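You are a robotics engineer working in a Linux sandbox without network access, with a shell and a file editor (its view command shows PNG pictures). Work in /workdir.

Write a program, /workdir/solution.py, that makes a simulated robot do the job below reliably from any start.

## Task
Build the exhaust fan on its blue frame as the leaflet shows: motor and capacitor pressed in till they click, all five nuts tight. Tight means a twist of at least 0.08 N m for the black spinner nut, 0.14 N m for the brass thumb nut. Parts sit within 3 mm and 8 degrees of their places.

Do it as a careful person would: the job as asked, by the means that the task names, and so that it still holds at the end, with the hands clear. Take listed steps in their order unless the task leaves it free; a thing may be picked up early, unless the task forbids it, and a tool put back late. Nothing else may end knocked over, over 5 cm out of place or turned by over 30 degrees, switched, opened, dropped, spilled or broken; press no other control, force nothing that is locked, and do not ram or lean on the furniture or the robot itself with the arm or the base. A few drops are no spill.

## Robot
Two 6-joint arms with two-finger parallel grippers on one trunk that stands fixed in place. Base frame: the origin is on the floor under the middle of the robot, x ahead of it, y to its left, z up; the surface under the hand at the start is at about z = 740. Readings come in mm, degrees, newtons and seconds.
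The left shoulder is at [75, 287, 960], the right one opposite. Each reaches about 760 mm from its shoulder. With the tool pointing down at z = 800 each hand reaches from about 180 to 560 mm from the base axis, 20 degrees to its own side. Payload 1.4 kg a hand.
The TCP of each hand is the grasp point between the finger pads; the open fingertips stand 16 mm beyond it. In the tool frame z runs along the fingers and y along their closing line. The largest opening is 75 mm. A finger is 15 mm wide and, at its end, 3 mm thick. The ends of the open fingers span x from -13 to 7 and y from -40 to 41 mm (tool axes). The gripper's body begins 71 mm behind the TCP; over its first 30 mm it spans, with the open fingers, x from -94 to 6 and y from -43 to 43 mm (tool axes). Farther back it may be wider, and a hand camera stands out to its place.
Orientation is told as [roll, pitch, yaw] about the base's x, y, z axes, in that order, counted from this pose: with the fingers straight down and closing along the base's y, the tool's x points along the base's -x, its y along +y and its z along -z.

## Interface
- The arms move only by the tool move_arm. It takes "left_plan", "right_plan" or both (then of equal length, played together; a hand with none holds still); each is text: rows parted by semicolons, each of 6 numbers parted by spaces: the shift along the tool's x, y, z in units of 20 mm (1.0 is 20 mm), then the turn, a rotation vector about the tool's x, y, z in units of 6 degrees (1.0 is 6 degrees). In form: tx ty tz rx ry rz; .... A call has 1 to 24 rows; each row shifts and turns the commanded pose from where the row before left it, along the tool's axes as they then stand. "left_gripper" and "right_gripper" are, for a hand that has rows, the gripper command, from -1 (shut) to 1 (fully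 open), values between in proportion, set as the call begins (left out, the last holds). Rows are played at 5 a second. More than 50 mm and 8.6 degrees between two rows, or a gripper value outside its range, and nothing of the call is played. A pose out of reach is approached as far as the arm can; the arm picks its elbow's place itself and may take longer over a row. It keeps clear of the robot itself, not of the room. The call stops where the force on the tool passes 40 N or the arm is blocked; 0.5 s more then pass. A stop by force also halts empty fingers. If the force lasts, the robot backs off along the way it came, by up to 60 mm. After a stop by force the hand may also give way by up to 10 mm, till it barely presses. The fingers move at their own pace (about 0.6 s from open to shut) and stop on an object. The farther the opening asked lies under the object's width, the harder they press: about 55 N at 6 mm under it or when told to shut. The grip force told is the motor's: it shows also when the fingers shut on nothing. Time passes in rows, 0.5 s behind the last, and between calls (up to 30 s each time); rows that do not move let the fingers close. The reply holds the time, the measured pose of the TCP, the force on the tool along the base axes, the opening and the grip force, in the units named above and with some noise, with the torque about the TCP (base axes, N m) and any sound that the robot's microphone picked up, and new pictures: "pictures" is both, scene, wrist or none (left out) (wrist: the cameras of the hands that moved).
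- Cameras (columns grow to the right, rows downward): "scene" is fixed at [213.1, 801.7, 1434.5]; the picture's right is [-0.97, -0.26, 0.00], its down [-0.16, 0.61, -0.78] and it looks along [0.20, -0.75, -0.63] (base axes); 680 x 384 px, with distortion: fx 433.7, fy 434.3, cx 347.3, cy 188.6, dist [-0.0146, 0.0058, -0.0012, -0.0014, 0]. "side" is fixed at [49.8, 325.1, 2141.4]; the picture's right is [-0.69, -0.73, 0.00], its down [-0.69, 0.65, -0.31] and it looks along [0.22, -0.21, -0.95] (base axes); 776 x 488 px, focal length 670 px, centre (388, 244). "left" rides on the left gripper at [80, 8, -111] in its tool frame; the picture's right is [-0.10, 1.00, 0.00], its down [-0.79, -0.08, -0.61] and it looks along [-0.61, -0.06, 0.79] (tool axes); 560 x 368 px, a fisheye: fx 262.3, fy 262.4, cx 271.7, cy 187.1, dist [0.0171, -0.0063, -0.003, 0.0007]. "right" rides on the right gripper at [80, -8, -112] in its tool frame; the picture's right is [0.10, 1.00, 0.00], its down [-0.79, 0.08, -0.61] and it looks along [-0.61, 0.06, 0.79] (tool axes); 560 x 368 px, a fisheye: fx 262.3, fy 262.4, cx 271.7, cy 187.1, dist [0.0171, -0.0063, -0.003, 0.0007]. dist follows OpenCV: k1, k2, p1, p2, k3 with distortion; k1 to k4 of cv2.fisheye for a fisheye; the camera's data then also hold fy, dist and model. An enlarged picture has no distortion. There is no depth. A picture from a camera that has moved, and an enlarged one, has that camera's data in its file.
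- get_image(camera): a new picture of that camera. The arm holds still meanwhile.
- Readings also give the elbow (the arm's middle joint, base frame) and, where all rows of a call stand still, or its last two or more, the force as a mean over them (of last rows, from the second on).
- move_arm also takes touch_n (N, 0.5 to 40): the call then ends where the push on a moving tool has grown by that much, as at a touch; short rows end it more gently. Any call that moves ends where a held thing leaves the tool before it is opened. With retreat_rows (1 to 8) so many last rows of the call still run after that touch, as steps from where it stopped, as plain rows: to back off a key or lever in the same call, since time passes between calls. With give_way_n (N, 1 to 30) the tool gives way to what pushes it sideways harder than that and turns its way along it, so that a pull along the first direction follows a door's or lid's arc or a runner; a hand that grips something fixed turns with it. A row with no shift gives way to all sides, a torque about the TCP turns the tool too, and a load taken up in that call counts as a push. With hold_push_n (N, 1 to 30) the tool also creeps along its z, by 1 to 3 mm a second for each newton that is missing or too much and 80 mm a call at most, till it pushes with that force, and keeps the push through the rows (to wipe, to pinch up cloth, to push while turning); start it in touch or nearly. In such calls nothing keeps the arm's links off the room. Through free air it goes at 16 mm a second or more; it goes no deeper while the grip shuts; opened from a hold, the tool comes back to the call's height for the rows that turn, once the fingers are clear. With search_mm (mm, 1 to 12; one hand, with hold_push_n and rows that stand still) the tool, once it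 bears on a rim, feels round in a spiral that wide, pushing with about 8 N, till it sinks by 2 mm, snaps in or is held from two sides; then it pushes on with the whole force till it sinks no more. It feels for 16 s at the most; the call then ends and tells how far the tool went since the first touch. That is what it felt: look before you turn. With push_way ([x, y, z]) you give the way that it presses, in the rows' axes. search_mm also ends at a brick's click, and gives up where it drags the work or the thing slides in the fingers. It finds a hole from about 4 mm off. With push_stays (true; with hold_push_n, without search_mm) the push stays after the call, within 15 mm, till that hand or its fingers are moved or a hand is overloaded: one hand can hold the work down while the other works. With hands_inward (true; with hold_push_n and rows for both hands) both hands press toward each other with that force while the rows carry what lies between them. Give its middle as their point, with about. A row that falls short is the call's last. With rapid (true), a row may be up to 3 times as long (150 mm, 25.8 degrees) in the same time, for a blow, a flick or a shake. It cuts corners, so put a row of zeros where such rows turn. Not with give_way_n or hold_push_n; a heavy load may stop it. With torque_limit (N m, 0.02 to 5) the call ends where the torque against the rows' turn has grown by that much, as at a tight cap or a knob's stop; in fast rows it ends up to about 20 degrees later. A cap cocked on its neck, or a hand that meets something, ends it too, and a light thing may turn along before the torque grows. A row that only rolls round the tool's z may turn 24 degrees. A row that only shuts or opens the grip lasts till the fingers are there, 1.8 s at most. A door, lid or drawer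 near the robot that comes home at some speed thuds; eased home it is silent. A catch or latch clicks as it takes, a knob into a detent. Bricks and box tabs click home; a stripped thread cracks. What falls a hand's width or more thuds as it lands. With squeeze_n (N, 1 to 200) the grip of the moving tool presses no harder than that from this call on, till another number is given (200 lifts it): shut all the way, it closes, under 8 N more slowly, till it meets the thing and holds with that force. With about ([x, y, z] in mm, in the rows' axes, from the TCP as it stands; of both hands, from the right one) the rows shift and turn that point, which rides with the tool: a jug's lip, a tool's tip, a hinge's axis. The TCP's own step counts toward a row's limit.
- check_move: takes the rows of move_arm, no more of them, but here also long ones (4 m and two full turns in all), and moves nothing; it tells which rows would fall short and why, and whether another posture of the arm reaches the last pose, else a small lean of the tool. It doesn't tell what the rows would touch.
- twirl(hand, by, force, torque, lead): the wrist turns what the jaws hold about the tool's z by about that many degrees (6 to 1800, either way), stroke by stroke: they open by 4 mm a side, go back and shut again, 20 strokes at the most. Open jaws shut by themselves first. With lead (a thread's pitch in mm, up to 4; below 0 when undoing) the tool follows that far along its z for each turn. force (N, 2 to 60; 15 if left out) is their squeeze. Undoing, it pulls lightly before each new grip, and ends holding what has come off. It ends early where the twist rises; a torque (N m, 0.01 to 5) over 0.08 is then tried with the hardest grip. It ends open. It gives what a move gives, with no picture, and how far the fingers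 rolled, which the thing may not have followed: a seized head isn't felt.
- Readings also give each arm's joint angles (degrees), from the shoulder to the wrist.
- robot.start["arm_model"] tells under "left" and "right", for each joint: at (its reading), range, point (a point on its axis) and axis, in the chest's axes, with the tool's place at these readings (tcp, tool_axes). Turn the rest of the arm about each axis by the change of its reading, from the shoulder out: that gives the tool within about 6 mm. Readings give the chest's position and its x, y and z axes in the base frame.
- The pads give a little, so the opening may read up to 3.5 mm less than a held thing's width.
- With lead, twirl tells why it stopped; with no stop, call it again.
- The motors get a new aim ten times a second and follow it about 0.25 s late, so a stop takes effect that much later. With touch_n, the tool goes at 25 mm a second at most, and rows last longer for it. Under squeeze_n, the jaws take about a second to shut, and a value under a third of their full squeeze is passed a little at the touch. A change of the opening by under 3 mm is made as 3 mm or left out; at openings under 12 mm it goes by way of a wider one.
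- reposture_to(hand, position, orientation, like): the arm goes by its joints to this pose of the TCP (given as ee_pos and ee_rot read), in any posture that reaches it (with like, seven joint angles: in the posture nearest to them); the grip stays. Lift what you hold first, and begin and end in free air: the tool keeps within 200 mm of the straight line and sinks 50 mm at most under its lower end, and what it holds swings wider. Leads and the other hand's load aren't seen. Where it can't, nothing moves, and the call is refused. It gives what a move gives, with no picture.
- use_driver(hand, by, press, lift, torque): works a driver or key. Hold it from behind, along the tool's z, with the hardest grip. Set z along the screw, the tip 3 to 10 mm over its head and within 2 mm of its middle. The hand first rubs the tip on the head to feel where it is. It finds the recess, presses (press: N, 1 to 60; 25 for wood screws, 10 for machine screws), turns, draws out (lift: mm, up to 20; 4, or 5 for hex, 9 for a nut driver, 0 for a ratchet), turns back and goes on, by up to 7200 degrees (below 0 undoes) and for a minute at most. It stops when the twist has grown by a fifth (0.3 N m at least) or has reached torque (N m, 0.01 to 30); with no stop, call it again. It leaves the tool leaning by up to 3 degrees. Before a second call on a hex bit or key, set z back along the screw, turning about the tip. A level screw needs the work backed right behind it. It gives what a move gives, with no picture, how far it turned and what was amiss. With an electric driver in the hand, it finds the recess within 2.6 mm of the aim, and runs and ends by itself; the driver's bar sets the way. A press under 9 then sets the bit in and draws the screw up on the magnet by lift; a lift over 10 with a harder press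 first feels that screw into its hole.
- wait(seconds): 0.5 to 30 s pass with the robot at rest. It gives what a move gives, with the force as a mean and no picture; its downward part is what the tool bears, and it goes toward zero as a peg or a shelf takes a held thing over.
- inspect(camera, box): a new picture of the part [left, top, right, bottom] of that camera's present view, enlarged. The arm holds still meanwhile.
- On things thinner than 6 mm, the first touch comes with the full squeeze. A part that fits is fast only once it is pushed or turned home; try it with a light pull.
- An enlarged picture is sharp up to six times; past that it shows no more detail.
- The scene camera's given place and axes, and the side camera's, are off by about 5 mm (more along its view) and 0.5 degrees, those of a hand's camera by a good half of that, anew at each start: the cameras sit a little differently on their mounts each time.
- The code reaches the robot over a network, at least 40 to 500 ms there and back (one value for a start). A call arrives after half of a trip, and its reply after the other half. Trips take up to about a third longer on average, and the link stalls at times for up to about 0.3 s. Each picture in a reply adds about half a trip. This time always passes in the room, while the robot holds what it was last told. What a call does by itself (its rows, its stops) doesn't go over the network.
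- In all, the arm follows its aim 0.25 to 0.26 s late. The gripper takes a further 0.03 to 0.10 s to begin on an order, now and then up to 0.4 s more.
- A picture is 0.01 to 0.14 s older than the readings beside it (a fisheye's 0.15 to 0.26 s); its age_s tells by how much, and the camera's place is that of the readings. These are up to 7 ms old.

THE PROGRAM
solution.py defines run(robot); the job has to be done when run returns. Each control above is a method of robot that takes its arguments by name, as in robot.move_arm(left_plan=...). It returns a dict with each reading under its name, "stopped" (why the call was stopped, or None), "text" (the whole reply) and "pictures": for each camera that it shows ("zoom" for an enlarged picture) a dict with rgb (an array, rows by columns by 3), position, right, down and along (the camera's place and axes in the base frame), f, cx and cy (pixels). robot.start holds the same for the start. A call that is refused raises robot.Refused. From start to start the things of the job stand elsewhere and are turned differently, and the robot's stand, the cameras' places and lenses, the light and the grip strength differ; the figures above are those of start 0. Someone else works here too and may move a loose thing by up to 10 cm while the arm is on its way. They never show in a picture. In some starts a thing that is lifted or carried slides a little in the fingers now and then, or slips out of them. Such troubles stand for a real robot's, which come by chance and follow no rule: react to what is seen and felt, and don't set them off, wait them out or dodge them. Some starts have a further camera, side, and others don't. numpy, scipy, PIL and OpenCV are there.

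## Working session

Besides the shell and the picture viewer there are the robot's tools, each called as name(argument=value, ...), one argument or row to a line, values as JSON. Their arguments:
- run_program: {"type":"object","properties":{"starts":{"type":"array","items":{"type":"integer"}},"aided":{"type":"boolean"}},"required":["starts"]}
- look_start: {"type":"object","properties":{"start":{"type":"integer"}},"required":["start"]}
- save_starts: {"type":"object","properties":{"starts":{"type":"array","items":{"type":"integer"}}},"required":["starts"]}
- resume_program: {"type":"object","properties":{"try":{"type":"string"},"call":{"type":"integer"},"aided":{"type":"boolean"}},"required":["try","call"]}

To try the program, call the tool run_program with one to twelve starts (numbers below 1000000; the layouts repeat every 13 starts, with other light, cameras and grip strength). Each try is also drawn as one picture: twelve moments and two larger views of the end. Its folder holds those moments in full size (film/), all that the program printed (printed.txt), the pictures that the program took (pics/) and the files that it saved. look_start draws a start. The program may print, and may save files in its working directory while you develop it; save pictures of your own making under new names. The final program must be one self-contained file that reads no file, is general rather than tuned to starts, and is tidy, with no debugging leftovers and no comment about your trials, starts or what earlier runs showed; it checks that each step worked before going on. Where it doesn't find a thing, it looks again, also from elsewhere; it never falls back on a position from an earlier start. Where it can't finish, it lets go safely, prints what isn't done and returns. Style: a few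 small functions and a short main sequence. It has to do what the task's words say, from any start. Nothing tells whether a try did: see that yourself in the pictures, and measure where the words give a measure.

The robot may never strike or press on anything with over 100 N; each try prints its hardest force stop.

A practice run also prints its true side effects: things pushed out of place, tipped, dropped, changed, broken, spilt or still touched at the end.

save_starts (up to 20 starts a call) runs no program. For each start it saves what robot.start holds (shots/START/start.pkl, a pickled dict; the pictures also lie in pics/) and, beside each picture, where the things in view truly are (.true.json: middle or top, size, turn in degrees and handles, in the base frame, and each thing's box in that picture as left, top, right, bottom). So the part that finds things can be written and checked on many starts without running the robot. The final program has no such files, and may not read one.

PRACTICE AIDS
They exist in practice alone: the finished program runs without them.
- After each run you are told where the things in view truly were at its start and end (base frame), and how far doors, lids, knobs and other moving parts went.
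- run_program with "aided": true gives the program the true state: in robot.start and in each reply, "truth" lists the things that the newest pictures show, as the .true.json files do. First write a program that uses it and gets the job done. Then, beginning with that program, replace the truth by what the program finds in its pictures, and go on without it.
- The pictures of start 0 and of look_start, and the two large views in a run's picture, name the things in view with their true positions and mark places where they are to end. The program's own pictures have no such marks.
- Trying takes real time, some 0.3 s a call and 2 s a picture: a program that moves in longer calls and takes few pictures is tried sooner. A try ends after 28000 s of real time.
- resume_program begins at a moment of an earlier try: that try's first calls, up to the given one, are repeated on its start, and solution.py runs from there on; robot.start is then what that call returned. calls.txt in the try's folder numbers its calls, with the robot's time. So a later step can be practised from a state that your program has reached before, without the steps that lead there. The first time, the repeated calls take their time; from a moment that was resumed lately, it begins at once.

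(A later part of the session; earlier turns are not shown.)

```bash
cd /workdir && cat src/75_bench.py src/78_plan.py src/82_handle.py
```

```text
# ---------------------------------------------------------------- what stands on the table

CELL, CORNER, CELLS = 2.0, np.array([0.0, -700.0]), (450, 700)
MARGINS = (1, 3, 5, 10)  # in cells


def cells_of(points):
    cells = np.clip(((points[..., :2] - CORNER) / CELL).round().astype(int), 0, np.array(CELLS) - 1)
    return cells[..., 0], cells[..., 1]


def depth_in(mask):
    return cv2.distanceTransform(mask.astype(np.uint8), cv2.DIST_L2, 5)


def disc(radius):
    return cv2.getStructuringElement(cv2.MORPH_ELLIPSE, (2 * int(radius) + 1,) * 2)


GROUND = np.stack([*(np.indices(CELLS) * CELL + CORNER[:, None, None]), np.full(CELLS, TABLE)], -1)
ROBOT_HEIGHTS = np.select([GROUND[..., 0] < 120, GROUND[..., 0] < 170], [1240, 852], TABLE)  # its posts and its deck


class Bench:
    """The hands, the frame, the board and the parts, as last seen."""

    def __init__(self, hands):
        self.hands, self.frame, self.board, self.parts = hands, Part(FRAME, None), None, []
        self.stations = []  # the sightings from which the hands are calibrated
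        self.site = None  # where the frame is to stand
        self.votes = np.zeros(CELLS, int)  # how much more often each cell was seen to be the table's top than not

    @property
    def bare(self):
        return self.votes > 0

    @property
    def things(self):
        return [self.frame] + self.parts + ([self.board] if self.board else [])

    @property
    def built(self):
        return [part for part in self.parts if part.seat is not None]

    def loose(self, kind):
        return [part for part in self.parts if part.kind is kind and part.seat is None]

    def built_in(self, kind):
        return next((part for part in self.built if part.kind is kind), None)

    def put(self, thing, place):
        thing.place = place
        for part in self.built if thing is self.frame else []:
            part.place = place @ part.seat

    def heights(self, *without):
        """A map of how high the things stand. Where the table ends at the back, the leaflet leans."""
        leaflet = np.minimum(1.5 * CELL * depth_in(~self.bare), 250) * (GROUND[..., 0] > 570)
        heights = (ROBOT_HEIGHTS + leaflet).astype(np.float32)
        for thing in self.things:
            if thing not in without and thing.held is None:
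                points = carry(thing.place, thing.shape.fine_points).astype(np.float32)
                np.maximum.at(heights, cells_of(points), points[:, 2])
        return heights

    def reliefs(self, *without):
        """The map of heights, with the things grown by each of the margins."""
        heights = self.heights(*without)
        return [cv2.dilate(heights, disc(margin)) for margin in MARGINS]

    def floor(self, point):
        on_board = self.board and BOARD.shape.distance(carry(inverse(self.board.place), [[*point[:2], TABLE + 4]]))[0] < 0
        return TABLE + (8 if on_board else 0)

    def grounded(self, thing):
        """The thing's pose, put right in height so that it rests on what is under it."""
        return raised(thing.place, self.floor(thing.middle) - thing.points[:, 2].min())

    def blockers(self, *without):
        return [(thing.shape, thing.place) for thing in self.things
                if thing not in without and thing.held is None and thing.kind is not BOARD]

    def room(self, *without):
        """A map of how far it is to the nearest thing, step or edge."""
        heights = self.heights(*without)
        return sum(depth_in(self.bare & (abs(heights - level) < 1)) for level in (TABLE, TABLE + 8)) * CELL


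# ---------------------------------------------------------------- choosing grips and routes

FINGERTIP = 16.3
SPINS = np.arange(0, 360, 10)
NEVER = 1e6


@dataclass
class Grips:
    """Ways to hold a kind of part: one row for each style, one column for each spin about the part's axis."""
    tools: np.ndarray  # the tool's poses in the part's axes
    widths: np.ndarray
    leans: np.ndarray  # of the fingers from the part's axis
    costs: np.ndarray


@dataclass
class Plan:
    hand: Hand
    part: Part
    choice: tuple  # the style and the spin of the grip
    goal: np.ndarray  # where the part is to go
    final: bool

    @property
    def grip(self):
        return grips_for(self.part.kind).tools[self.choice]

    @property
    def width(self):
        return grips_for(self.part.kind).widths[self.choice[0]]

    @property
    def opening(self):
        return opening_for(self.part.kind, self.width)


def opening_for(kind, width):
    return min(FULLY_OPEN, width + 2 * kind.room)


@cache
def finger_points(opening):
    tip, root = (Shape(Block(piece)) for piece in (FINGER_TIP, FINGER_ROOT))
    points = np.vstack([tip.points, root.points[::3]]) + [0, opening / 2, 0]
    return np.vstack([points, points * [1, -1, 1]])


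BODY_POINTS = np.vstack([point for shape in (PALM, CAMERA) for point in (shape.skin(19), shape.points[::40])])


def spread(tools, points):
    """The points of a hand at each of a stack of tool poses."""
    return points @ tools[:, :3, :3].transpose(0, 2, 1) + tools[:, None, :3, 3]


@cache
def grips_for(kind):
    def pinch(z, overreach, axes):
        return pose((0, kind.pinch_aside, z), axes) @ pose((0, 0, overreach - FINGERTIP))

    most = 150 if len(kind.tilts) > 1 else 50
    styles = [(pinch(z, overreach, tool_axes(0, lean)), kind.width, lean, rank + abs(lean) / 25)
              for rank, (z, overreach) in enumerate(kind.pinches) for lean in range(-most, most + 1, 5)]
    length = 2 * kind.shape.middle[2]
    if 90 in kind.tilts and length < 60:
        styles += [(pinch(length / 2, 5, turn(x=way) @ FINGERS_DOWN), length, 90, 6) for way in (90, -90)]
    tools = np.array([[spun(spin) @ style[0] for spin in SPINS] for style in styles])
    widths, leans, costs = (np.array(column, float) for column in list(zip(*styles))[1:])
    costs = np.repeat(costs[:, None], len(SPINS), 1)
    period = kind.symmetry // 10 or 1
    for row, width in enumerate(widths):
        fingers = finger_points(opening_for(kind, width))
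        away = [kind.shape.distance(spread(tools[row, :period], points).reshape(-1, 3)).reshape(period, -1).min(1)
                for points in (fingers[fingers[:, 2] > -5], fingers[fingers[:, 2] <= -5], BODY_POINTS)]
        clear = (away[0] > 1) & (away[1] > 3) & (away[2] > 9)
        costs[row] += np.tile(np.where(clear, 0, NEVER), len(SPINS) // period)
    if kind.pinch_aside:
        costs[:, SPINS % 90 != 0] = NEVER
    return Grips(tools, widths, leans, costs)


def gaps(tools, points, reliefs):
    """How high the points of a hand stay above each relief, at each of the tool's poses."""
    points = spread(tools, points)
    cells = cells_of(points)
    return np.array([(points[..., 2] - relief[cells]).min(1) for relief in reliefs])


def grip_costs(hand, kind, place, reliefs, rise=40):
    """What each grip costs for a part at a place, when the hand comes down from the given rise."""
    grips = grips_for(kind)
    tools = place @ grips.tools
    rows, columns = np.nonzero((grips.costs < NEVER) & (tools[..., 2, 2] < -0.52) & (abs(tools[..., 2, 1]) < 0.66))
    tools = tools[rows, columns]
    slack = np.minimum(hand.slack(tools), hand.slack(pose(rise * UP) @ tools))
    costs = np.full(grips.costs.shape, NEVER)
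    for width in set(grips.widths):
        chosen = (slack > 3) & (grips.widths[rows] == width)
        opened, shut, body = (gaps(tools[chosen], points, reliefs) for points in (
            finger_points(opening_for(kind, width)), finger_points(width), BODY_POINTS))
        crowding = np.dot([NEVER, 6, 2, 0.7], opened < 1.4) + np.dot([NEVER, 3], shut[:2] < 1.4)
        crowding += NEVER * (body[2] < 3) + 3 * (body[3] < 12)
        costs[rows[chosen], columns[chosen]] = crowding + np.maximum(28 - slack[chosen], 0) ** 2 / 100
    return costs + grips.costs + 8 * abs((place @ grips.tools)[..., 2, 1])


def lying(place):
    """The rotation of a part laid down with its top toward x."""
    over = place[:3, :3] if abs(place[2, 2]) < 0.7 else turn(y=90)
    return turn(z=-bearing(over[:, 2])) @ over


def resting(kind, spot, rotation):
    return pose(spot - UP * (kind.shape.points @ rotation[2]).min(), rotation) @ pose(-kind.shape.middle * [0, 0, rotation[2, 2] < 0.7])


def free_spots(bench, part, keep_clear=None):
    """Some places, well apart, where the part could be set down."""
    room = bench.room(part) * (1 if keep_clear is None else ~keep_clear(GROUND))
    room = depth_in(room > 0) * CELL - part.shape.reach
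    barred = (room < 6) | (abs(GROUND[..., 1]) > 460) | (GROUND[..., 0] > 620)
    merit = np.minimum(room, 35) - np.maximum(abs(GROUND[..., 1]) - 320, 0) / 2 - NEVER * barred
    spots = []
    for x, y in itertools.product((280, 400, 500), (-240, -120, 0, 120, 240)):
        scores = merit - 0.2 * norm(GROUND[..., :2] - (x, y), 2)
        spot = GROUND.reshape(-1, 3)[scores.argmax()].copy()
        if scores.max() > -NEVER / 2 and all(norm(spot[:2] - other[:2]) > 60 for other in spots):
            spots.append(np.r_[spot[:2], bench.floor(spot)])
    return spots


def cheapest(starts, ends, symmetry):
    """The best grip for going from one table of costs to another: its cost, hand, style, spin and further spin."""
    shifts = range(0, len(SPINS), symmetry // 10 or 1)
    total = starts + np.min([np.roll(ends, -shift, -1) for shift in shifts], 0)
    hand, style, spin = np.unravel_index(total.argmin(), total.shape)
    shift = min(shifts, key=lambda shift: ends[hand, style, (spin + shift) % len(SPINS)])
    return total.min(), hand, style, spin, shift


def plan_move(bench, part, goals, symmetry, rise=40, dislike=lambda hand, tools: 0, keep_clear=None):
    """The first move of the best route that takes the part to one of the goals, by way of free spots if need be.
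    dislike gives further costs for the tool's poses at a goal."""
    kind, reliefs, grips = part.kind, bench.reliefs(part), grips_for(part.kind)

    def costs_at(place, rise=40):
        return np.array([grip_costs(hand, kind, place, reliefs, rise) for hand in bench.hands])

    def options(start, targets):
        for place, ends, freedom, rest in targets:
            cost, *choice = cheapest(start, ends, freedom)
            yield cost + rest, place, rest == 0, choice

    def best(start, targets):
        return min(options(start, targets), key=lambda option: option[0], default=(NEVER, None, False, [0] * 4))

    targets = [(goal, costs_at(goal, rise) + [dislike(hand, goal @ grips.tools) + 0 * grips.costs for hand in bench.hands],
                symmetry, 0) for goal in goals]
    here = costs_at(bench.grounded(part) if part.seat is None else part.place)
    if best(here, targets)[0] > 12:
        spots = free_spots(bench, part, keep_clear)
        stages = [[resting(kind, spot, np.eye(3)) for spot in spots]]
        if part.tilt > 20:
            stages.append([resting(kind, spot, turn(z=yaw) @ lying(part.place)) for spot in spots for yaw in range(0, 360, 30)])
        for stage, freedom in zip(stages, (0, kind.symmetry)):
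            tables = [(place, costs_at(place)) for place in stage]
            onward = [(place, table, freedom, 8 + best(table, targets)[0]) for place, table in tables]
            targets += sorted(onward, key=lambda target: target[3])[:16]
    cost, place, final, (hand, style, spin, shift) = best(here, targets)
    if cost >= NEVER:
        raise Trouble("no grip takes the %s to its place" % kind.name)
    return Plan(bench.hands[hand], part, (style, spin), place @ spun(SPINS[shift]), final)


def plan_unloading(bench, plan):
    """The plan with a free spot for its goal, where the part is to rest the way it did before."""
    part, reliefs = plan.part, bench.reliefs(plan.part)
    goals = [resting(part.kind, spot, turn(z=yaw) @ part.place[:3, :3])
             for spot in free_spots(bench, part) for yaw in range(0, 360, 30)]
    goal = min([bench.grounded(part)] + goals, key=lambda goal: grip_costs(plan.hand, part.kind, goal, reliefs)[plan.choice])
    return replace(plan, goal=goal, final=False)


# ---------------------------------------------------------------- picking up and setting down

def picture_of(bench, hand, points, *without):
    view = hand.zoom(points)
    view.blockers += bench.blockers(*without)
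    return view


def sight(bench, hand, thing, reach):
    """Looks at a thing from where the hand is, and notes its pose. Tells if it is there."""
    view = picture_of(bench, hand, around(thing.points[::5], reach), thing)
    place, mark = None, 0
    for height in (0, -5, 5):
        if mark < 0.55:
            found = examine(thing.kind, view, [raised(bench.grounded(thing), height)], reach)
            place, mark = found if found[1] > mark else (place, mark)
    if mark > 0.35:
        bench.put(thing, place)
        read_label(thing, view)
    return mark > 0.35


def sight_load(hand, view):
    """Notes how the held part sits between the fingers; it may have slid or swung. Tells how well it showed."""
    part, tool = hand.load, hand.tool
    view = copy(view)
    view.blockers = hand_shapes(tool, hand.opening)
    doubt, axes = [2, 1, 2, 1.5, 3, 1.5], tool[:3, :3]
    place, share = fit_well(part.shape, tool @ part.held, view, doubt, 14, axes)
    if share < 0.55:
        ray = unit(hand.mount[:3, 3] * [-1, 0, -1])
        guesses = [tool @ pose(depth * ray, turn(y=swing)) @ part.held
                   for depth in range(-8, 21, 4) for swing in range(-36, 37, 6)]
        for guess in slide(part.shape, guesses, view, 18, ways=view.camera[:3, :2].T)[:5]:
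            other, other_share = fit_well(part.shape, guess, view, doubt, 9, axes)
            if other_share > share + 0.05 and abs(change_to(other, place)[:3] @ axes[:, 1]) < 4:
                place, share = other, other_share
    if share > 0.35:
        part.held = inverse(tool) @ place
    return share


def load_points(hand):
    return around(carry(hand.tool @ hand.load.held, hand.load.shape.points[::5]), 10)


def way_out(tool):
    """The direction that is as nearly upward as the fingers can go without moving sideways."""
    return unit(UP - tool[2, 1] * tool[:3, 1])


def backed_off(tool, distance):
    return moved(tool, distance * way_out(tool))


def standing_off(bench, hand, tool, opening):
    """The pose backed off so far that the fingers meet nothing when the arm arrives a little wide of it."""
    relief = bench.reliefs()[2]
    for distance in range(40, 140, 5):
        fingers = carry(backed_off(tool, distance), finger_points(opening))
        if (fingers[:, 2] - relief[cells_of(fingers)]).min() > 14:
            break
    return within_reach(hand, backed_off(tool, distance))


def grasp(plan, place):
    """Comes down from just above the part, and shuts the fingers on it."""
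    hand, part, tool = plan.hand, plan.part, place @ plan.grip
    hand.sink_to(tool, 1.2, way_out(tool))
    held = inverse(hand.tool) @ place
    held[1, 3] = inverse(plan.grip)[1, 3]
    hand.stay(opening=0)
    hand.stay()
    hand.load, hand.plan, part.held = part, plan, held
    if not hand.holds():
        raise Trouble("the fingers missed the %s" % part.kind.name)


def pick(bench, plan):
    """Takes the part. Tells if it did: one that lies otherwise than planned needs a new plan."""
    hand, part, planned = plan.hand, plan.part, plan.part.place
    above = standing_off(bench, hand, planned @ plan.grip, plan.opening)
    travel(hand, above, opening=plan.opening)
    for within, reach in ((3, 20), (1.5, 5)):
        hand.settle(above, within)
        if not sight(bench, hand, part, reach):
            raise Trouble("the %s is not where it was" % part.kind.name)
        above = backed_off(part.place @ plan.grip, 17)
        if abs(change_to(part.place, planned)).max() > 12 or hand.slack(above) < 3:
            return False
    grasp(plan, part.place)
    hand.shift(40 * UP, 10)
    hand.check_load()
    return True


def let_go(bench, hand):
    hand.relax()
    part, hand.load = hand.load, None
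    bench.put(part, hand.tool @ part.held if part.seat is None else bench.frame.place @ part.seat)
    part.held = None
    hand.stay(opening=hand.plan.opening)


def set_down(bench, plan):
    hand, part = plan.hand, plan.part
    travel(hand, raised(plan.goal, 35) @ inverse(part.held))
    sight_load(hand, hand.zoom(load_points(hand)))
    hand.sink_to(raised(plan.goal, 5) @ inverse(part.held), 2)
    hand.shift(-14 * UP, 3, touch_n=5)
    hand.check_load()
    let_go(bench, hand)
    bench.put(part, plan.goal)
    hand.move(standing_off(bench, hand, hand.tool, plan.opening), 10)
    if not sight(bench, hand, part, 10):
        raise Trouble("the %s did not stay where it was put" % part.kind.name)


def fetch(bench, part, goals, symmetry, **wishes):
    """Gets the part into a hand that can take it to one of the goals, setting it down on the way if need be."""
    for _ in range(7):
        plan = plan_move(bench, part, goals, symmetry, **wishes)
        make_way(bench, plan.hand)
        if pick(bench, plan):
            if plan.final:
                return plan
            set_down(bench, plan)
    raise Trouble("the %s could not be brought into reach" % part.kind.name)


# ---------------------------------------------------------------- bringing the frame within reach

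def stud_points(frame):
    return carry(frame, [(*stud, 0) for stud in STUDS])


def covers(frame, points, margin):
    return abs(carry(inverse(frame), points)[..., :2]).max(-1) < 80 + margin


def choose_site(bench):
    """A place for the frame at which a hand can stand upright over every stud, with little in the way."""
    light = [part for part in bench.parts if part.kind not in (DUCT, GUARD, SPACER)]
    room, inland = (depth_in(mask) * CELL for mask in (bench.heights(bench.frame, *light) == TABLE, bench.bare))
    plate = np.array(list(itertools.product(np.linspace(-80, 80, 17), np.linspace(-80, 80, 17), [0])))
    outlines = [part.points[::10] for part in light]

    def cost(site):
        far = {side: norm((stud_points(site) - SHOULDER[side])[:, :2], 1) for side in SHOULDER}
        strain = {side: np.maximum(far[side] - 400, 0) ** 2 / 1000 + NEVER * (far[side] > 450) for side in far}
        gap, footing = room[cells_of(carry(site, plate))].min(), inland[cells_of(stud_points(site))].min()
        if gap < 8 or footing < 8:
            return NEVER
        return (np.minimum(strain["right"], strain["left"] + 2).sum() + sum(max(far[side].mean() - 450, 0) for side in far) / 10
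                + max(25 - gap, 0) / 4 + max(45 - footing, 0) ** 2 / 100 + max(260 - stud_points(site)[:, 0].min(), 0) / 12
                + sum(2 * covers(site, outline, 12).any() for outline in outlines))

    sites = [pose((x, y, TABLE), turn(z=yaw)) for x in range(260, 421, 5) for y in range(-200, 201, 10)
             for yaw in range(0, 90, 15)]
    site = min(sites, key=cost)
    if cost(site) >= NEVER:
        raise Trouble("there is no room to work on the frame")
    return site


def bring_frame(bench):
    site = choose_site(bench)

    def in_the_way(points):
        return covers(site, points, 25) | covers(bench.frame.place, points, 10)

    for part in bench.parts:
        if covers(site, part.points, 12).any():
            rotation = np.eye(3) if part.tilt < 20 else part.place[:3, :3]
            spots = [resting(part.kind, spot, rotation) for spot in free_spots(bench, part, in_the_way)]
            set_down(bench, fetch(bench, part, spots, 0, keep_clear=in_the_way))
    plan = fetch(bench, bench.frame, [site], 90)
    set_down(bench, plan)
    bench.site = plan.goal
```

```bash
cd /workdir && cat src/86_install.py src/88_screw.py
```

```text
# ---------------------------------------------------------------- building parts in

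@dataclass(eq=False)
class Step:
    kind: Kind
    seat: np.ndarray  # the part's pose in the frame's axes
    entry: float  # how far above its seat the part meets the rim or the tips that guide it
    guides: list  # where that happens, in the frame's axes
    leeway: float  # how far aside it still finds its way in
    snaps: bool = False
    screws: bool = False

    @property
    def stall(self):
        """How far above its seat a light push leaves the part."""
        return self.entry - LEAD_IN if self.screws else 4 * self.snaps


def on_shaft(kind, z, leeway, **rest):
    return Step(kind, pose(z * UP), SHAFT_TOP - z, [(0, 0, SHAFT_TOP)], leeway, **rest)


def on_studs(kind, z, studs, leeway, face=0.0, **rest):
    tips = [(*stud, STUD_TOP) for stud in studs]
    return Step(kind, pose((*np.mean(studs, 0), z)), STUD_TOP - z - face, tips, leeway, **rest)


STEPS = [Step(MOTOR, pose(5 * UP), 15.5, [(0, 0, 20.5), (0, -30, 20.5)], 2, snaps=True),
         Step(CAPACITOR, pose((*SMALL_CUP, 5)), 13.5, [(*SMALL_CUP, 18.5)], 1.7, snaps=True),
         on_shaft(COLLAR, 44, 2), on_shaft(ROTOR, 56, 1.8), on_shaft(SPINNER, 86, 1.1, screws=True),
         *(on_studs(SPACER, 5, [stud], 1.8) for stud in STUDS),
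         on_studs(DUCT, 51, STUDS, 1.4, face=30), on_studs(GUARD, 84, STUDS, 1.2),
         *(on_studs(NUT, 87, [stud], 1.1, screws=True) for stud in STUDS)]
LEAD_IN = 5.0  # how far a nut drops over the tip of its thread
WIND_UP = np.array([0.5, 0, 0, 0, -1.1, 1.4])  # the joints that a descent hardly moves start it from this far aside
TRIALS = [(0, 0, 0), (0, 0, 0), (1, 0, 0), (-1, 0, 0), (0, 1, 0.5), (0, -1, -0.5), (0, 0, 0), (0, 0, 0.7), (0, 0, -0.7),
          (1.8, 0, 0), (-1.8, 0, 0), (0, 0, 0)]  # aside from where the camera sees the place: along x, along y, about z


def over_seat(bench, hand, seat, height):
    """The tool pose that has the held part so high above its seat."""
    return bench.frame.place @ raised(seat, height) @ inverse(hand.load.held)


def height_over(bench, hand, seat):
    hand.check_load()
    return (inverse(bench.frame.place @ seat) @ hand.tool @ hand.load.held)[2, 3]


def refit(kind, guess, views, reach, swing, doubt):
    """Fits a big upright thing that may have been shifted by reach and turned by swing."""
    def slid(place, reach, swing, step):
        guesses = [place @ spun(yaw) for yaw in np.arange(-swing, swing + 0.1, step)]
        return slide(kind.shape, guesses, views[0], reach, kind.colour, kind.paint)

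    best = fit(kind.shape, guess, views, doubt, 12)
    for coarse in slid(guess, reach, swing, 3)[:4] if best[1] < 0.65 else []:
        for fine in slid(coarse, 6 + reach / 10, min(swing, 4.5), 1.5)[:2]:
            rough = fit(kind.shape, fine, views, 2 * np.array(doubt), 14)[0]
            best = max(best, fit(kind.shape, rough, views, doubt, 8), key=lambda result: result[1])
    return best


def follow_frame(bench, hand, views, reach=10, swing=9):
    """Notes the frame's pose; once the duct hides most of it, by way of the duct. Tells how well it showed."""
    def unhide(*things):
        for view in views:
            view.blockers = hand.view_blockers() + bench.blockers(*things)

    frame, spinner, duct = bench.frame, bench.built_in(SPINNER), bench.built_in(DUCT)
    kind, doubt = FRAME_WITH_SPINNER if spinner else FRAME, [4, 4, 2, 0.5, 0.5, 3]
    if duct:
        unhide(frame, duct)
        place, share = refit(DUCT, duct.place, views, reach, swing, doubt)
        bench.put(frame, place @ inverse(duct.seat) if share > 0.4 else frame.place)
        unhide(frame)
        place = fit(FRAME.shape, frame.place, views, [1.5, 1.5, 0.15, 0.05, 0.05, 0.7], 9)[0]
    else:
        unhide(frame, spinner)
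        if len(views[0].edges_of(FRAME.shape, frame.place)) < 90:  # too little of it shows to tell height and turn
            doubt, swing = [3, 3, 0.4, 0.15, 0.15, 0.25], 0
        place, share = refit(kind, frame.place, views, reach, swing, doubt)
    if share < 0.4:
        raise Trouble("the frame is not where it was")
    bench.put(frame, place)
    return share


def sight_work(bench, hand, step):
    """Looks at the held part and its place together, and notes the poses of both."""
    hand.check_load()
    whole = hand.zoom(bench.frame.points[::5])
    close = hand.zoom(np.vstack([load_points(hand), around(carry(bench.frame.place, step.guides), 6)]))
    sight_load(hand, close)
    if angle_between(hand.load.held[:3, 2], inverse(hand.plan.grip)[:3, 2]) > 9:
        raise Trouble("the %s has swung in the fingers" % step.kind.name)
    follow_frame(bench, hand, [whole, close])


def run_in(hand, tool, height, trail):
    """Comes steadily down to the pose from a height above it. Every joint is made to slide the same way each time,
    so that it trails its aim by about the same angle."""
    path = np.array([hand.joints(raised(tool, up)) for up in np.linspace(height, 0, int(height / 2.2) + 1)])
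    path = np.vstack([path[0], path]) + trail
    path[:3] += np.outer([1, 1, 0.4], WIND_UP)
    hand.play(path)
    hand.check_load()


def rehearse(hand, tool, trails):
    """Runs in to a pose in free air, and adds to the list by how much the joints trailed."""
    trail = np.mean(trails[-4:], 0) if trails else joints_for(hand.side, hand.aim) - hand.angles
    run_in(hand, tool, 8, trail)
    trails.append(trail + hand.joints(tool) - hand.angles)


def lower(bench, hand, step, seat):
    """Lowers the held part along its guides. Tells if it went in as far as a light push takes it."""
    for _ in range(3):
        if not step.stall + 2 < height_over(bench, hand, seat) < step.entry - 3:
            break
        hand.shift((step.stall - 2.5 - height_over(bench, hand, seat)) * UP, 5, touch_n=13)
    return height_over(bench, hand, seat) < step.stall + 2


def insert(bench, hand, step, seat):
    """Puts the held part onto its guides; after a miss it looks again and aims a little aside."""
    def at(gap):
        return over_seat(bench, hand, seat, step.entry + gap)

    if step.kind.pinch_aside:  # the part is so wide that it has to be held aside for a sight of the frame
        travel(hand, hover(hand, at(30) @ pose(hand.load.held[:3, 3] * [0, 1.4, 0])))
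        follow_frame(bench, hand, [hand.zoom(bench.frame.points[::5])])
    travel(hand, at(28))
    sight_work(bench, hand, step)
    trails = []
    rehearse(hand, at(13), trails)
    for x, y, z in TRIALS:
        rehearse(hand, at(13), trails)
        sight_work(bench, hand, step)
        aside = np.r_[hand.tool[:2, :2] @ (x, y), 0, 0, 0, z * (len(step.guides) > 1)] * step.leeway
        run_in(hand, moved(at(-6.5) @ hand.load.held, aside) @ inverse(hand.load.held), 22, np.mean(trails[-4:], 0))
        if lower(bench, hand, step, seat):
            return
        hand.shift((step.entry + 13 - height_over(bench, hand, seat) - hand.strain[2]) * UP, 6)
    raise Trouble("the %s does not go in" % step.kind.name)


def press_home(bench, hand, seat):
    for _ in range(10):
        if hand.clicked or hand.force[2] > 32 or hand.shift(-3 * UP, 4):
            break
    if not hand.clicked and height_over(bench, hand, seat) > 0:
        raise Trouble("the %s did not click home" % hand.load.kind.name)


# ---------------------------------------------------------------- screwing a nut down

ROLL = 110  # a stroke runs from this angle before the middle of the wrist's roll to as far beyond
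SNUG, TIGHT, FIRM = 0.15, 0.32, 0.25  # N m: the rise that ends a stroke; readings that show a nut to be tight
THREAD_TURNS, PITCH = 6, 1.0
NUT_IN_FINGERS = pose((0, 0, FINGERTIP + 5.5), FINGERS_DOWN)


def mid_roll(hand, place):
    """The nut's pose, spun to where the wrist that holds it is at the middle of its roll."""
    for _ in range(3):
        place = place @ spun(hand.joints(place @ inverse(hand.load.held))[5])
    return place


def rolled(hand, middle):
    return -bearing((inverse(middle) @ hand.tool @ hand.load.held)[:, 0])


def roll_pose(hand, middle, angle):
    return middle @ spun(-angle) @ inverse(hand.load.held)


def sweep(hand, middle, start, end, speed, **options):
    """Sets the grip and rolls about the nut's axis, by speed degrees a row."""
    angles = np.linspace(start, end, int(abs(end - start) / speed) + 2)
    path = np.array([hand.joints(roll_pose(hand, middle, angle)) for angle in angles])
    rows = path[1:] + FRICTION_TRAIL * np.tanh(np.diff(path, axis=0) / 0.1)
    return hand.play([joints_for(hand.side, hand.aim), *rows], rapid=True, **options)


def swing_back(hand, place):
    """Opens the fingers and takes them back to the start of a stroke, centred on the nut. Gives the roll's middle."""
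    hand.load.held = NUT_IN_FINGERS
    middle = mid_roll(hand, place)
    sweep(hand, middle, rolled(hand, middle), -ROLL, 20, opening=hand.load.kind.width + 17)
    aim = hand.aim
    hand.settle(roll_pose(hand, middle, rolled(hand, middle)), 2.5, 2)
    hand.aim = aim  # the correction then stays in the strokes that follow
    return middle


def proves_tight(hand, middle):
    """Turns on in small steps while the twist is watched; at worst the frame turns along."""
    for angle in range(-ROLL, 20 - ROLL, 4):
        sweep(hand, raised(middle, -2), angle, angle + 4, 2.1, opening=0)
        hand.check_load()
        if hand.twist > TIGHT:
            return True
    return hand.twist > FIRM


def screw_down(bench, hand, seat, turns):
    """Turns the held nut till it is tight. While it runs freely, it leads the frame gently back to its site."""
    foot = pose((*(hand.tool @ hand.load.held)[:2, 3], (bench.frame.place @ seat)[2, 3]))
    strayed = ((bench.frame.place - bench.site) @ seat)[:2, 3]
    middle, to_go, snug = mid_roll(hand, raised(foot, turns * PITCH)), 360 * turns, False
    for _ in range(20):
        if snug and proves_tight(hand, middle):
            return
        start, free = rolled(hand, middle), to_go > 600
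        snug = sweep(hand, middle, start, ROLL, 16 if free else 7, opening=0, torque_limit=SNUG)
        hand.check_load()
        to_go -= rolled(hand, middle) - start
        if free and norm(strayed) > 3:
            foot[:2, 3] -= 1.5 * unit(strayed)
            strayed -= 1.5 * unit(strayed)
        middle = swing_back(hand, raised(foot, max(to_go, 0) * PITCH / 360))
    raise Trouble("the %s does not get tight" % hand.load.kind.name)
```

```bash
cd /workdir && cat src/80_survey.py src/50_hand.py src/60_travel.py
```

```text
# ---------------------------------------------------------------- finding the parts

SURVEY_SPOTS = [(320, 280), (570, 250), (540, 30), (310, 30), (330, -130), (290, -310), (470, -300), (650, -290), (570, -120)]
SURVEY_LOOKS = [(330, 0, 0), (290, 50, 15), (400, -50, 0)]
LIKELY, SURE = 0.42, 0.62
SEED_COLOURS = [("white",), ("blue",), ("red",), ("grey", "black"), ("yellow",)]


@dataclass
class Find:
    part: Part
    mark: float
    eye: np.ndarray


def around(points, reach):
    return np.vstack([points + reach * way for way in np.r_[np.eye(3), -np.eye(3)]])


def table_pixels(view):
    """The pixels that show the table's top or things that lie on it."""
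    _, labels, stats, _ = cv2.connectedComponentsWithStats(view.colours["wood"].astype(np.uint8), connectivity=4)
    wood = view.colours["wood"] & (stats[labels, cv2.CC_STAT_AREA] > 1500)
    return depth_in(depth_in(~np.pad(wood, 80)) < 70)[80:-80, 80:-80] > 72


def note_bare(bench, view, table):
    near = (norm(GROUND - view.eye, 2) < 520) & ((GROUND - view.eye) @ view.camera[:3, 2] > 0.5 * norm(GROUND - view.eye, 2))
    points = GROUND[near & (ROBOT_HEIGHTS == TABLE)]
    points = points[view.shows(points)]
    points = points[~view.blocked(points, 3)]
    columns, rows = view.pixels(points).round().astype(int).T
    bench.votes[cells_of(points)] += np.where(table[rows, columns], 1, -1)


def patches(view, mask):
    """The near patches of a mask that no known thing accounts for: for each a point behind it, and its size."""
    mask = np.zeros(mask.shape, np.uint8)
    mask[rows, columns] = ~view.blocked(ground_points(view, np.c_[columns, rows], TABLE), 3)
    for pixels in blobs(cv2.morphologyEx(mask, cv2.MORPH_OPEN, disc(2))):
        centre, radius = cv2.minEnclosingCircle(pixels.astype(np.float32))
        point = ground_points(view, (pixels.mean(0) + centre) / 2, TABLE)[0]
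        if norm(point - view.eye) < 470 and abs(point[1]) < 520 and view.shows(point[None], min(radius, 25))[0]:
            yield point, (2 * radius + 1) / view.scale(point)


def clash(a, b):
    return norm(a.middle - b.middle) < 14 or min(
        one.shape.distance(carry(inverse(one.place), [other.middle]))[0] for one, other in ((a, b), (b, a))) < 2


def best_of(bench, finds, least):
    """The best marked finds that don't overlap, and no more of a kind than there are."""
    chosen = []
    for find in sorted(finds, key=lambda find: -find.mark):
        parts = bench.built + [other.part for other in chosen]
        if (find.mark > least and sum(part.kind is find.part.kind for part in parts) < find.part.kind.count
                and not any(clash(part, find.part) for part in parts)):
            chosen.append(find)
    return chosen


def lacking(bench):
    return [kind for kind in LOOSE_KINDS if sum(part.kind is kind for part in bench.parts) < kind.count]


def wood_around(view, part):
    """How much of the ground in sight right round a part is wood."""
    outline = cv2.convexHull(view.pixels(part.points).astype(np.int32))
    away = depth_in(cv2.fillConvexPoly(np.ones(view.size[::-1], np.uint8), outline, 0)) / view.scale(part.middle)
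    pixels = np.argwhere((away > 3) & (away < 7))[::9, ::-1]
    pixels = pixels[~view.blocked(ground_points(view, pixels, TABLE), 2)] if len(pixels) else pixels
    return np.mean(np.r_[view.colours["wood"][pixels[:, 1], pixels[:, 0]], 1])


def identify(bench, hand, kinds, point):
    """Tries each of the kinds on what lies before a point of the table."""
    reach = max(kind.shape.reach for kind in kinds)
    view = hand.zoom(around(point[None], 1.25 * reach + 30))
    view.blockers += bench.blockers()
    for kind in kinds:
        floor = bench.floor(point) if bench.board or kind is not SPACER else TABLE + 8
        guesses = list(resting_poses(kind, view, view.pixels(point)[0], floor))
        place, mark = examine(kind, view, guesses, 9 + kind.shape.reach / 2.5)
        if mark > LIKELY and Part(kind, place).tilt > 20:  # any straight edge looks a little like a lying part
            mark *= np.clip(2 * wood_around(view, Part(kind, place)) - 0.5, 0.4, 0.85 if kind is SPACER else 1)
        if mark > LIKELY:
            yield Find(read_label(Part(kind, place), view), mark, view.eye)


def scan(bench, hand, finds):
    """Examines the coloured patches in view that may be parts not yet surely found."""
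    view = hand.wide_view()
    table = table_pixels(view)
    note_bare(bench, view, table)
    for colours in SEED_COLOURS:
        view.blockers = hand.view_blockers() + bench.blockers()
        for point, size in patches(view, table & np.any([view.colours[colour] for colour in colours], 0)):
            view.blockers = bench.blockers()
            kinds = [kind for kind in lacking(bench) if kind.colour in colours and kind.patch[0] < size < kind.patch[1]]
            if kinds and not view.blocked(point[None], 1)[0]:
                finds += identify(bench, hand, kinds, point)
                bench.parts = bench.built + [find.part for find in best_of(bench, finds, SURE)]


def make_way(bench, hand):
    for other in bench.hands:
        if other is not hand:
            park(other)


def look_with_nearer_hand(bench, point, *how):
    hand = bench.hands[0 if point[1] > 0 else 1]
    make_way(bench, hand)
    look(hand, (*point[:2], TABLE), *how)
    return hand


def find_board(bench):
    """Fits the board on whose pegs the spacers come."""
    feet = np.array([part.place[:3, 3] for part in bench.loose(SPACER)]).reshape(-1, 3)
    if not bench.board and not len(feet):
        return
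    guess = bench.board.place if bench.board else pose(np.r_[np.median(feet, 0)[:2] - (45, 0), TABLE])
    hand = look_with_nearer_hand(bench, guess[:3, 3], 330)
    view = hand.zoom(around(carry(guess, BOARD.shape.points[::7]), 30))
    view.blockers += bench.blockers()
    bench.board = Part(BOARD, refit(BOARD, guess, [view], 45, 21, [10, 10, 1, 0.3, 0.3, 6])[0])


def survey(bench):
    """Finds all loose parts anew; what is missing after one round is sought from other sides."""
    finds = []
    for how in SURVEY_LOOKS:
        bench.parts = bench.built + [find.part for find in best_of(bench, finds, SURE)]
        for spot in SURVEY_SPOTS:
            if lacking(bench) or not bench.board:
                scan(bench, look_with_nearer_hand(bench, spot, *how), finds)
        bench.parts = bench.built + [find.part for find in best_of(bench, finds, LIKELY)]
        if not lacking(bench):
            break
    find_board(bench)
    for find in best_of(bench, finds, LIKELY):
        part, ray = find.part, find.eye - find.part.middle
        part.place = moved(part.place, ray / ray[2] * (bench.floor(part.middle) - part.points[:, 2].min()))
        if part.middle[0] > 500:  # the leaflet is not where a part lies
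            bench.votes[norm(GROUND[..., :2] - part.middle[:2], 2) < min(part.shape.reach, 50) + 15] = 9


# ---------------------------------------------------------------- moving a hand

FULLY_OPEN = 74.9
GEAR_PLAY = np.array([0.15, 0, 0, 0.1, 0.1, 0.08])  # how far each link can trail its motor
FRICTION_TRAIL = np.array([0.06, 0.3, 0.2, 0.35, 0, 0.4])  # how far each sliding motor trails its aim
EAGERNESS = np.array([0.5, 0.5, 0.5, 0, 0, 0])  # by how many rows each joint follows sooner than the wrist


def row_text(before, after):
    step = inverse(before) @ after
    return " ".join("%.5f" % value for value in np.r_[step[:3, 3] / 20, turn_of(step) / 6])


def too_long(path, rapid):
    """Whether a step between these poses is more than a row can do."""
    changes = np.array(list(map(change_to, path, path[1:]))) / (3 if rapid else 1)
    return norm(changes[:, :3], 1).max() > 49 or norm(changes[:, 3:], 1).max() > 8.4


def halved(start, path):
    return [joints for a, b in zip([start, *path], path) for joints in ((a + b) / 2, b)]


def nearest_on(path, reading):
    """Where along its path a stopped arm now aims."""
    between = [moved(a, change_to(b, a) * share) for a, b in zip(path, path[1:]) for share in np.linspace(0, 1, 25)]
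    return min(between, key=lambda aim: norm(change_to(aim, reading)))


def in_step(start, path):
    """The path with the big joints held back, so that they keep time with the slower wrist."""
    if len(path) < 3:
        return path
    path = np.vstack([start, path, path[-1]])
    return path[1:] - EAGERNESS * np.diff(path, axis=0)


class Hand:
    """One arm. Its poses are true ones: the readings corrected by the errors found in calibration."""

    def __init__(self, robot, side):
        self.robot, self.side, self.reply = robot, side, robot.start
        self.errors = np.zeros(12)  # six joint offsets, a shift of the shoulder, a turn of the camera
        self.aim, self.angles = self.reading, joints_for(side, self.reading)
        self.mount = inverse(self.reading) @ camera_pose(robot.start["pictures"][side])
        self.lens = robot.start["pictures"][side]
        self.gains = white_balance(self.lens["rgb"])
        self.load, self.plan, self.at_rest, self.clicked = None, None, True, False

    @property
    def reading(self):
        roll, pitch, yaw = self.reply[self.side + "_ee_rot"]
        return pose(self.reply[self.side + "_ee_pos"], turn(z=yaw) @ turn(y=pitch) @ turn(x=roll) @ FINGERS_DOWN)

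    @property
    def opening(self):
        return self.reply[self.side + "_width"]

    @property
    def force(self):
        return np.array(self.reply[self.side + "_ft_force"])

    @property
    def twist(self):
        return self.reply[self.side + "_wrist_torque"][2]

    @property
    def strain(self):
        """How far the hand is from where it is aimed."""
        return change_to(self.aim, self.reading)

    @property
    def tool(self):
        return self.corrected(self.angles)

    @property
    def goal(self):
        return self.corrected(joints_for(self.side, self.aim))

    def corrected(self, angles):
        return pose(self.errors[6:9]) @ forward(self.side, angles + self.errors[:6])

    def joints(self, tool):
        return joints_for(self.side, pose(-self.errors[6:9]) @ tool) - self.errors[:6]

    def slack(self, tool):
        """How many degrees the joint nearest to its limit has left at a pose."""
        joints = self.joints(tool)
        return np.minimum(joints - JOINT_LOW, JOINT_HIGH - joints).min(-1)

    def camera_at(self, tool):
        return tool @ pose(rotation=turn(*self.errors[9:])) @ self.mount

    def call(self, control, **arguments):
        try:
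            self.reply, self.at_rest = getattr(self.robot, control)(**arguments), control == "wait"
        except self.robot.Refused as refusal:
            raise Trouble("the robot refused a call: %s" % refusal)
        self.clicked |= any(sound in str(self.reply.get("heard")) for sound in ("snap", "click"))
        motors = joints_for(self.side, self.reading)
        self.angles = np.clip(self.angles, motors - GEAR_PLAY, motors + GEAR_PLAY)
        return self.reply

    def rest(self):
        if not self.at_rest:
            self.call("wait", seconds=0.5)

    def play(self, path, opening=None, **options):
        """Plays joint angles as rows. Gives the reason if the arm was stopped."""
        if opening is not None:
            options[self.side + "_gripper"] = float(np.clip(2 * opening / FULLY_OPEN - 1, -1, 1))
        for first in range(0, len(path), 23):
            start = joints_for(self.side, self.aim)
            rows = in_step(start, np.clip(path[first:first + 23], JOINT_LOW, JOINT_HIGH))
            part = [self.aim] + [forward(self.side, joints) for joints in rows]
            if too_long(part, options.get("rapid")) and len(path) < 400:
                return self.play(halved(start, path[first:]), **options)
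            options[self.side + "_plan"] = ";".join(map(row_text, part, part[1:]))
            stopped = self.call("move_arm", **options)["stopped"]
            self.aim = part[-1]
            if stopped:
                self.aim = self.reading if "measured" in stopped else nearest_on(part, self.reading)
                return stopped
            if "out of reach" in self.reply["text"] or norm(self.strain[:3]) > 40:
                self.aim = self.reading
                raise OutOfReach("the %s arm could not go where it was sent" % self.side)
        return None

    def straight(self, start, end, step):
        change = change_to(end, start)
        count = int(max(norm(change[:3]) / step, norm(change[3:]) / min(7.5, step))) + 1
        return [self.joints(moved(start, change * (k + 1) / count)) for k in range(count)]

    def swung(self, start, end, step=40):
        first, last = self.joints(start), self.joints(end)
        for count in itertools.count(1 + int(abs(last - first).max() / 8)):
            path = np.linspace(first, last, count + 1)
            tools = [forward(self.side, joints) for joints in path]
            changes = np.array(list(map(change_to, tools, tools[1:])))
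            if norm(changes[:, :3], 1).max() < step and norm(changes[:, 3:], 1).max() < 8:
                return list(path[1:])

    def shift(self, change, step=12, **options):
        return self.play(self.straight(self.goal, moved(self.goal, change), step), **options)

    def move(self, tool, step=12, **options):
        """Goes straight by what is missing to the pose."""
        return self.shift(change_to(tool, self.tool), step, **options)

    def stay(self, rows=1, **options):
        return self.play([self.joints(self.goal)] * rows, **options)

    def relax(self):
        if norm(self.strain[:3]) > 3 or norm(self.strain[3:]) > 1.5:
            self.shift(-self.strain)

    def nudge(self, change):
        self.shift(change)
        if norm(self.strain[:3]) > 18:
            raise Trouble("something is in the way of the %s hand" % self.side)

    def settle(self, tool, within, tries=4):
        gain, before = 0.9, np.zeros(6)
        for _ in range(tries):
            change = change_to(tool, self.tool)
            if norm(change[:3]) < within and norm(change[3:]) < within + 0.3:
                break
            gain *= 0.6 if change[:3] @ before[:3] < 0 else 1
            self.nudge(change * [1, 1, 1, 0.6, 0.6, 0.6] * gain)
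            before = change

    def sink_to(self, tool, within, way=UP, tries=6):
        """Comes down to the pose in ever shorter steps: joints that keep sliding one way stick less."""
        for _ in range(tries):
            change = change_to(tool, self.tool)
            height = -change[:3] @ way
            aside = change[:3] + height * way
            if norm(aside) < within and abs(height) < 1.5:
                break
            self.nudge(np.r_[0.6 * aside - 0.55 * height * way, 0.5 * change[3:]])

    def holds(self):
        return self.load is not None and -4.5 < self.opening - self.plan.width < 1.2

    def check_load(self):
        if not self.holds():
            raise Trouble("the %s has slipped out of the fingers" % self.load.kind.name)

    def view_blockers(self):
        return hand_shapes(self.tool, self.opening) + ([(self.load.shape, self.tool @ self.load.held)] if self.load else [])

    def view(self, picture):
        balanced = np.clip(picture["rgb"] * self.gains, 0, 255).round().astype(np.uint8)
        return View(dict(picture, rgb=balanced), self.camera_at(self.tool), self.view_blockers())

    def zoom(self, points):
        """An enlarged picture that holds the points."""
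        self.rest()
        lens = View(self.lens, self.camera_at(self.tool))
        pixels = lens.pixels(points)
        low, high = pixels.min(0), pixels.max(0)
        size = np.clip((high - low).max(), 80, lens.size[1])
        corner = np.clip((low + high - size) / 2, 0, lens.size - size)
        reply = self.robot.inspect(camera=self.side, box=[int(v) for v in np.r_[corner, corner + size]])
        return self.view(reply["pictures"]["zoom"])

    def wide_view(self):
        self.rest()
        return self.view(self.robot.get_image(camera=self.side)["pictures"][self.side])


# ---------------------------------------------------------------- getting about

CLEAR_HEIGHT = TABLE + 145


def within_reach(hand, tool):
    inward = unit((SHOULDER[hand.side] - tool[:3, 3]) * [1, 1, 0])
    for _ in range(40):
        if hand.joints(tool)[2] > JOINT_LOW[2] + 3:
            break
        tool = moved(tool, 4 * inward)
    return tool


def hover(hand, tool):
    """The pose lifted till the hand and its load pass over everything."""
    points = hand_corners(tool, FULLY_OPEN)
    if hand.load:
        points = np.vstack([points, carry(tool @ hand.load.held, hand.load.shape.points)])
    return within_reach(hand, raised(tool, max(0, CLEAR_HEIGHT - points[:, 2].min())))


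def route(hand, tool):
    """The joint angles of a way up, across above everything, and down to the pose."""
    start, end = hover(hand, hand.goal), hover(hand, tool)
    across = [hover(hand, hand.corrected(joints)) for joints in hand.swung(start, end, 34)]
    path = hand.straight(hand.goal, start, 25)
    for before, after in zip([start] + across, across):
        path += hand.swung(before, after, 48)
    if norm(change_to(tool, end)) > 1:
        path += path[-1:] + hand.straight(end, tool, 25)
    return path


def travel(hand, tool, **options):
    """Goes to the pose; where the arm can't go on, it first steps toward the middle of its reach."""
    if norm(hand.strain[:3]) > 12 or norm(hand.strain[3:]) > 3:
        hand.aim = hand.reading
    for _ in range(4):
        try:
            stopped = hand.play(route(hand, tool), **options)
        except OutOfReach:
            outward = (hand.tool[:3, 3] - SHOULDER[hand.side]) * [1, 1, 0]
            hand.shift(30 * np.sign(340 - norm(outward)) * unit(outward) + 10 * UP)
            continue
        if stopped:
            raise Trouble("the %s arm was stopped on its way: %s" % (hand.side, stopped))
        return
    raise Trouble("the %s arm finds no way" % hand.side)


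def park(hand):
    outward = 1 if hand.side == "left" else -1
    aside = pose(SHOULDER[hand.side] + [190, 130 * outward, 30], tool_axes(35 * outward))
    if norm(change_to(aside, hand.goal)) > 20:
        travel(hand, aside)


def look_pose(hand, point, distance, twist=0.0, slant=0.0):
    """A pose in free air from which the camera sees the point just beyond the fingertips, as steeply as it can."""
    toward = bearing(point - SHOULDER[hand.side])
    for further, lean, share in itertools.product((0, 50, 100, 200), np.arange(slant - 10, 56, 5), (1, 0.5, 0)):
        axes = tool_axes(toward, lean) @ turn(z=twist * share)
        target = hand.mount[:3, 3] * [1, 0, 1] + (distance + further) * turn(y=-17)[:, 2]
        tool = pose(point - axes @ target, axes)
        if hand.slack(tool) > 6 and hand_corners(tool, FULLY_OPEN)[:, 2].min() > CLEAR_HEIGHT - 1:
            return tool
    raise Trouble("the %s camera has no view of %s" % (hand.side, point.round()))


def look(hand, point, distance, twist=0.0, slant=0.0):
    travel(hand, look_pose(hand, np.asarray(point, float), distance, twist, slant), opening=FULLY_OPEN)
```

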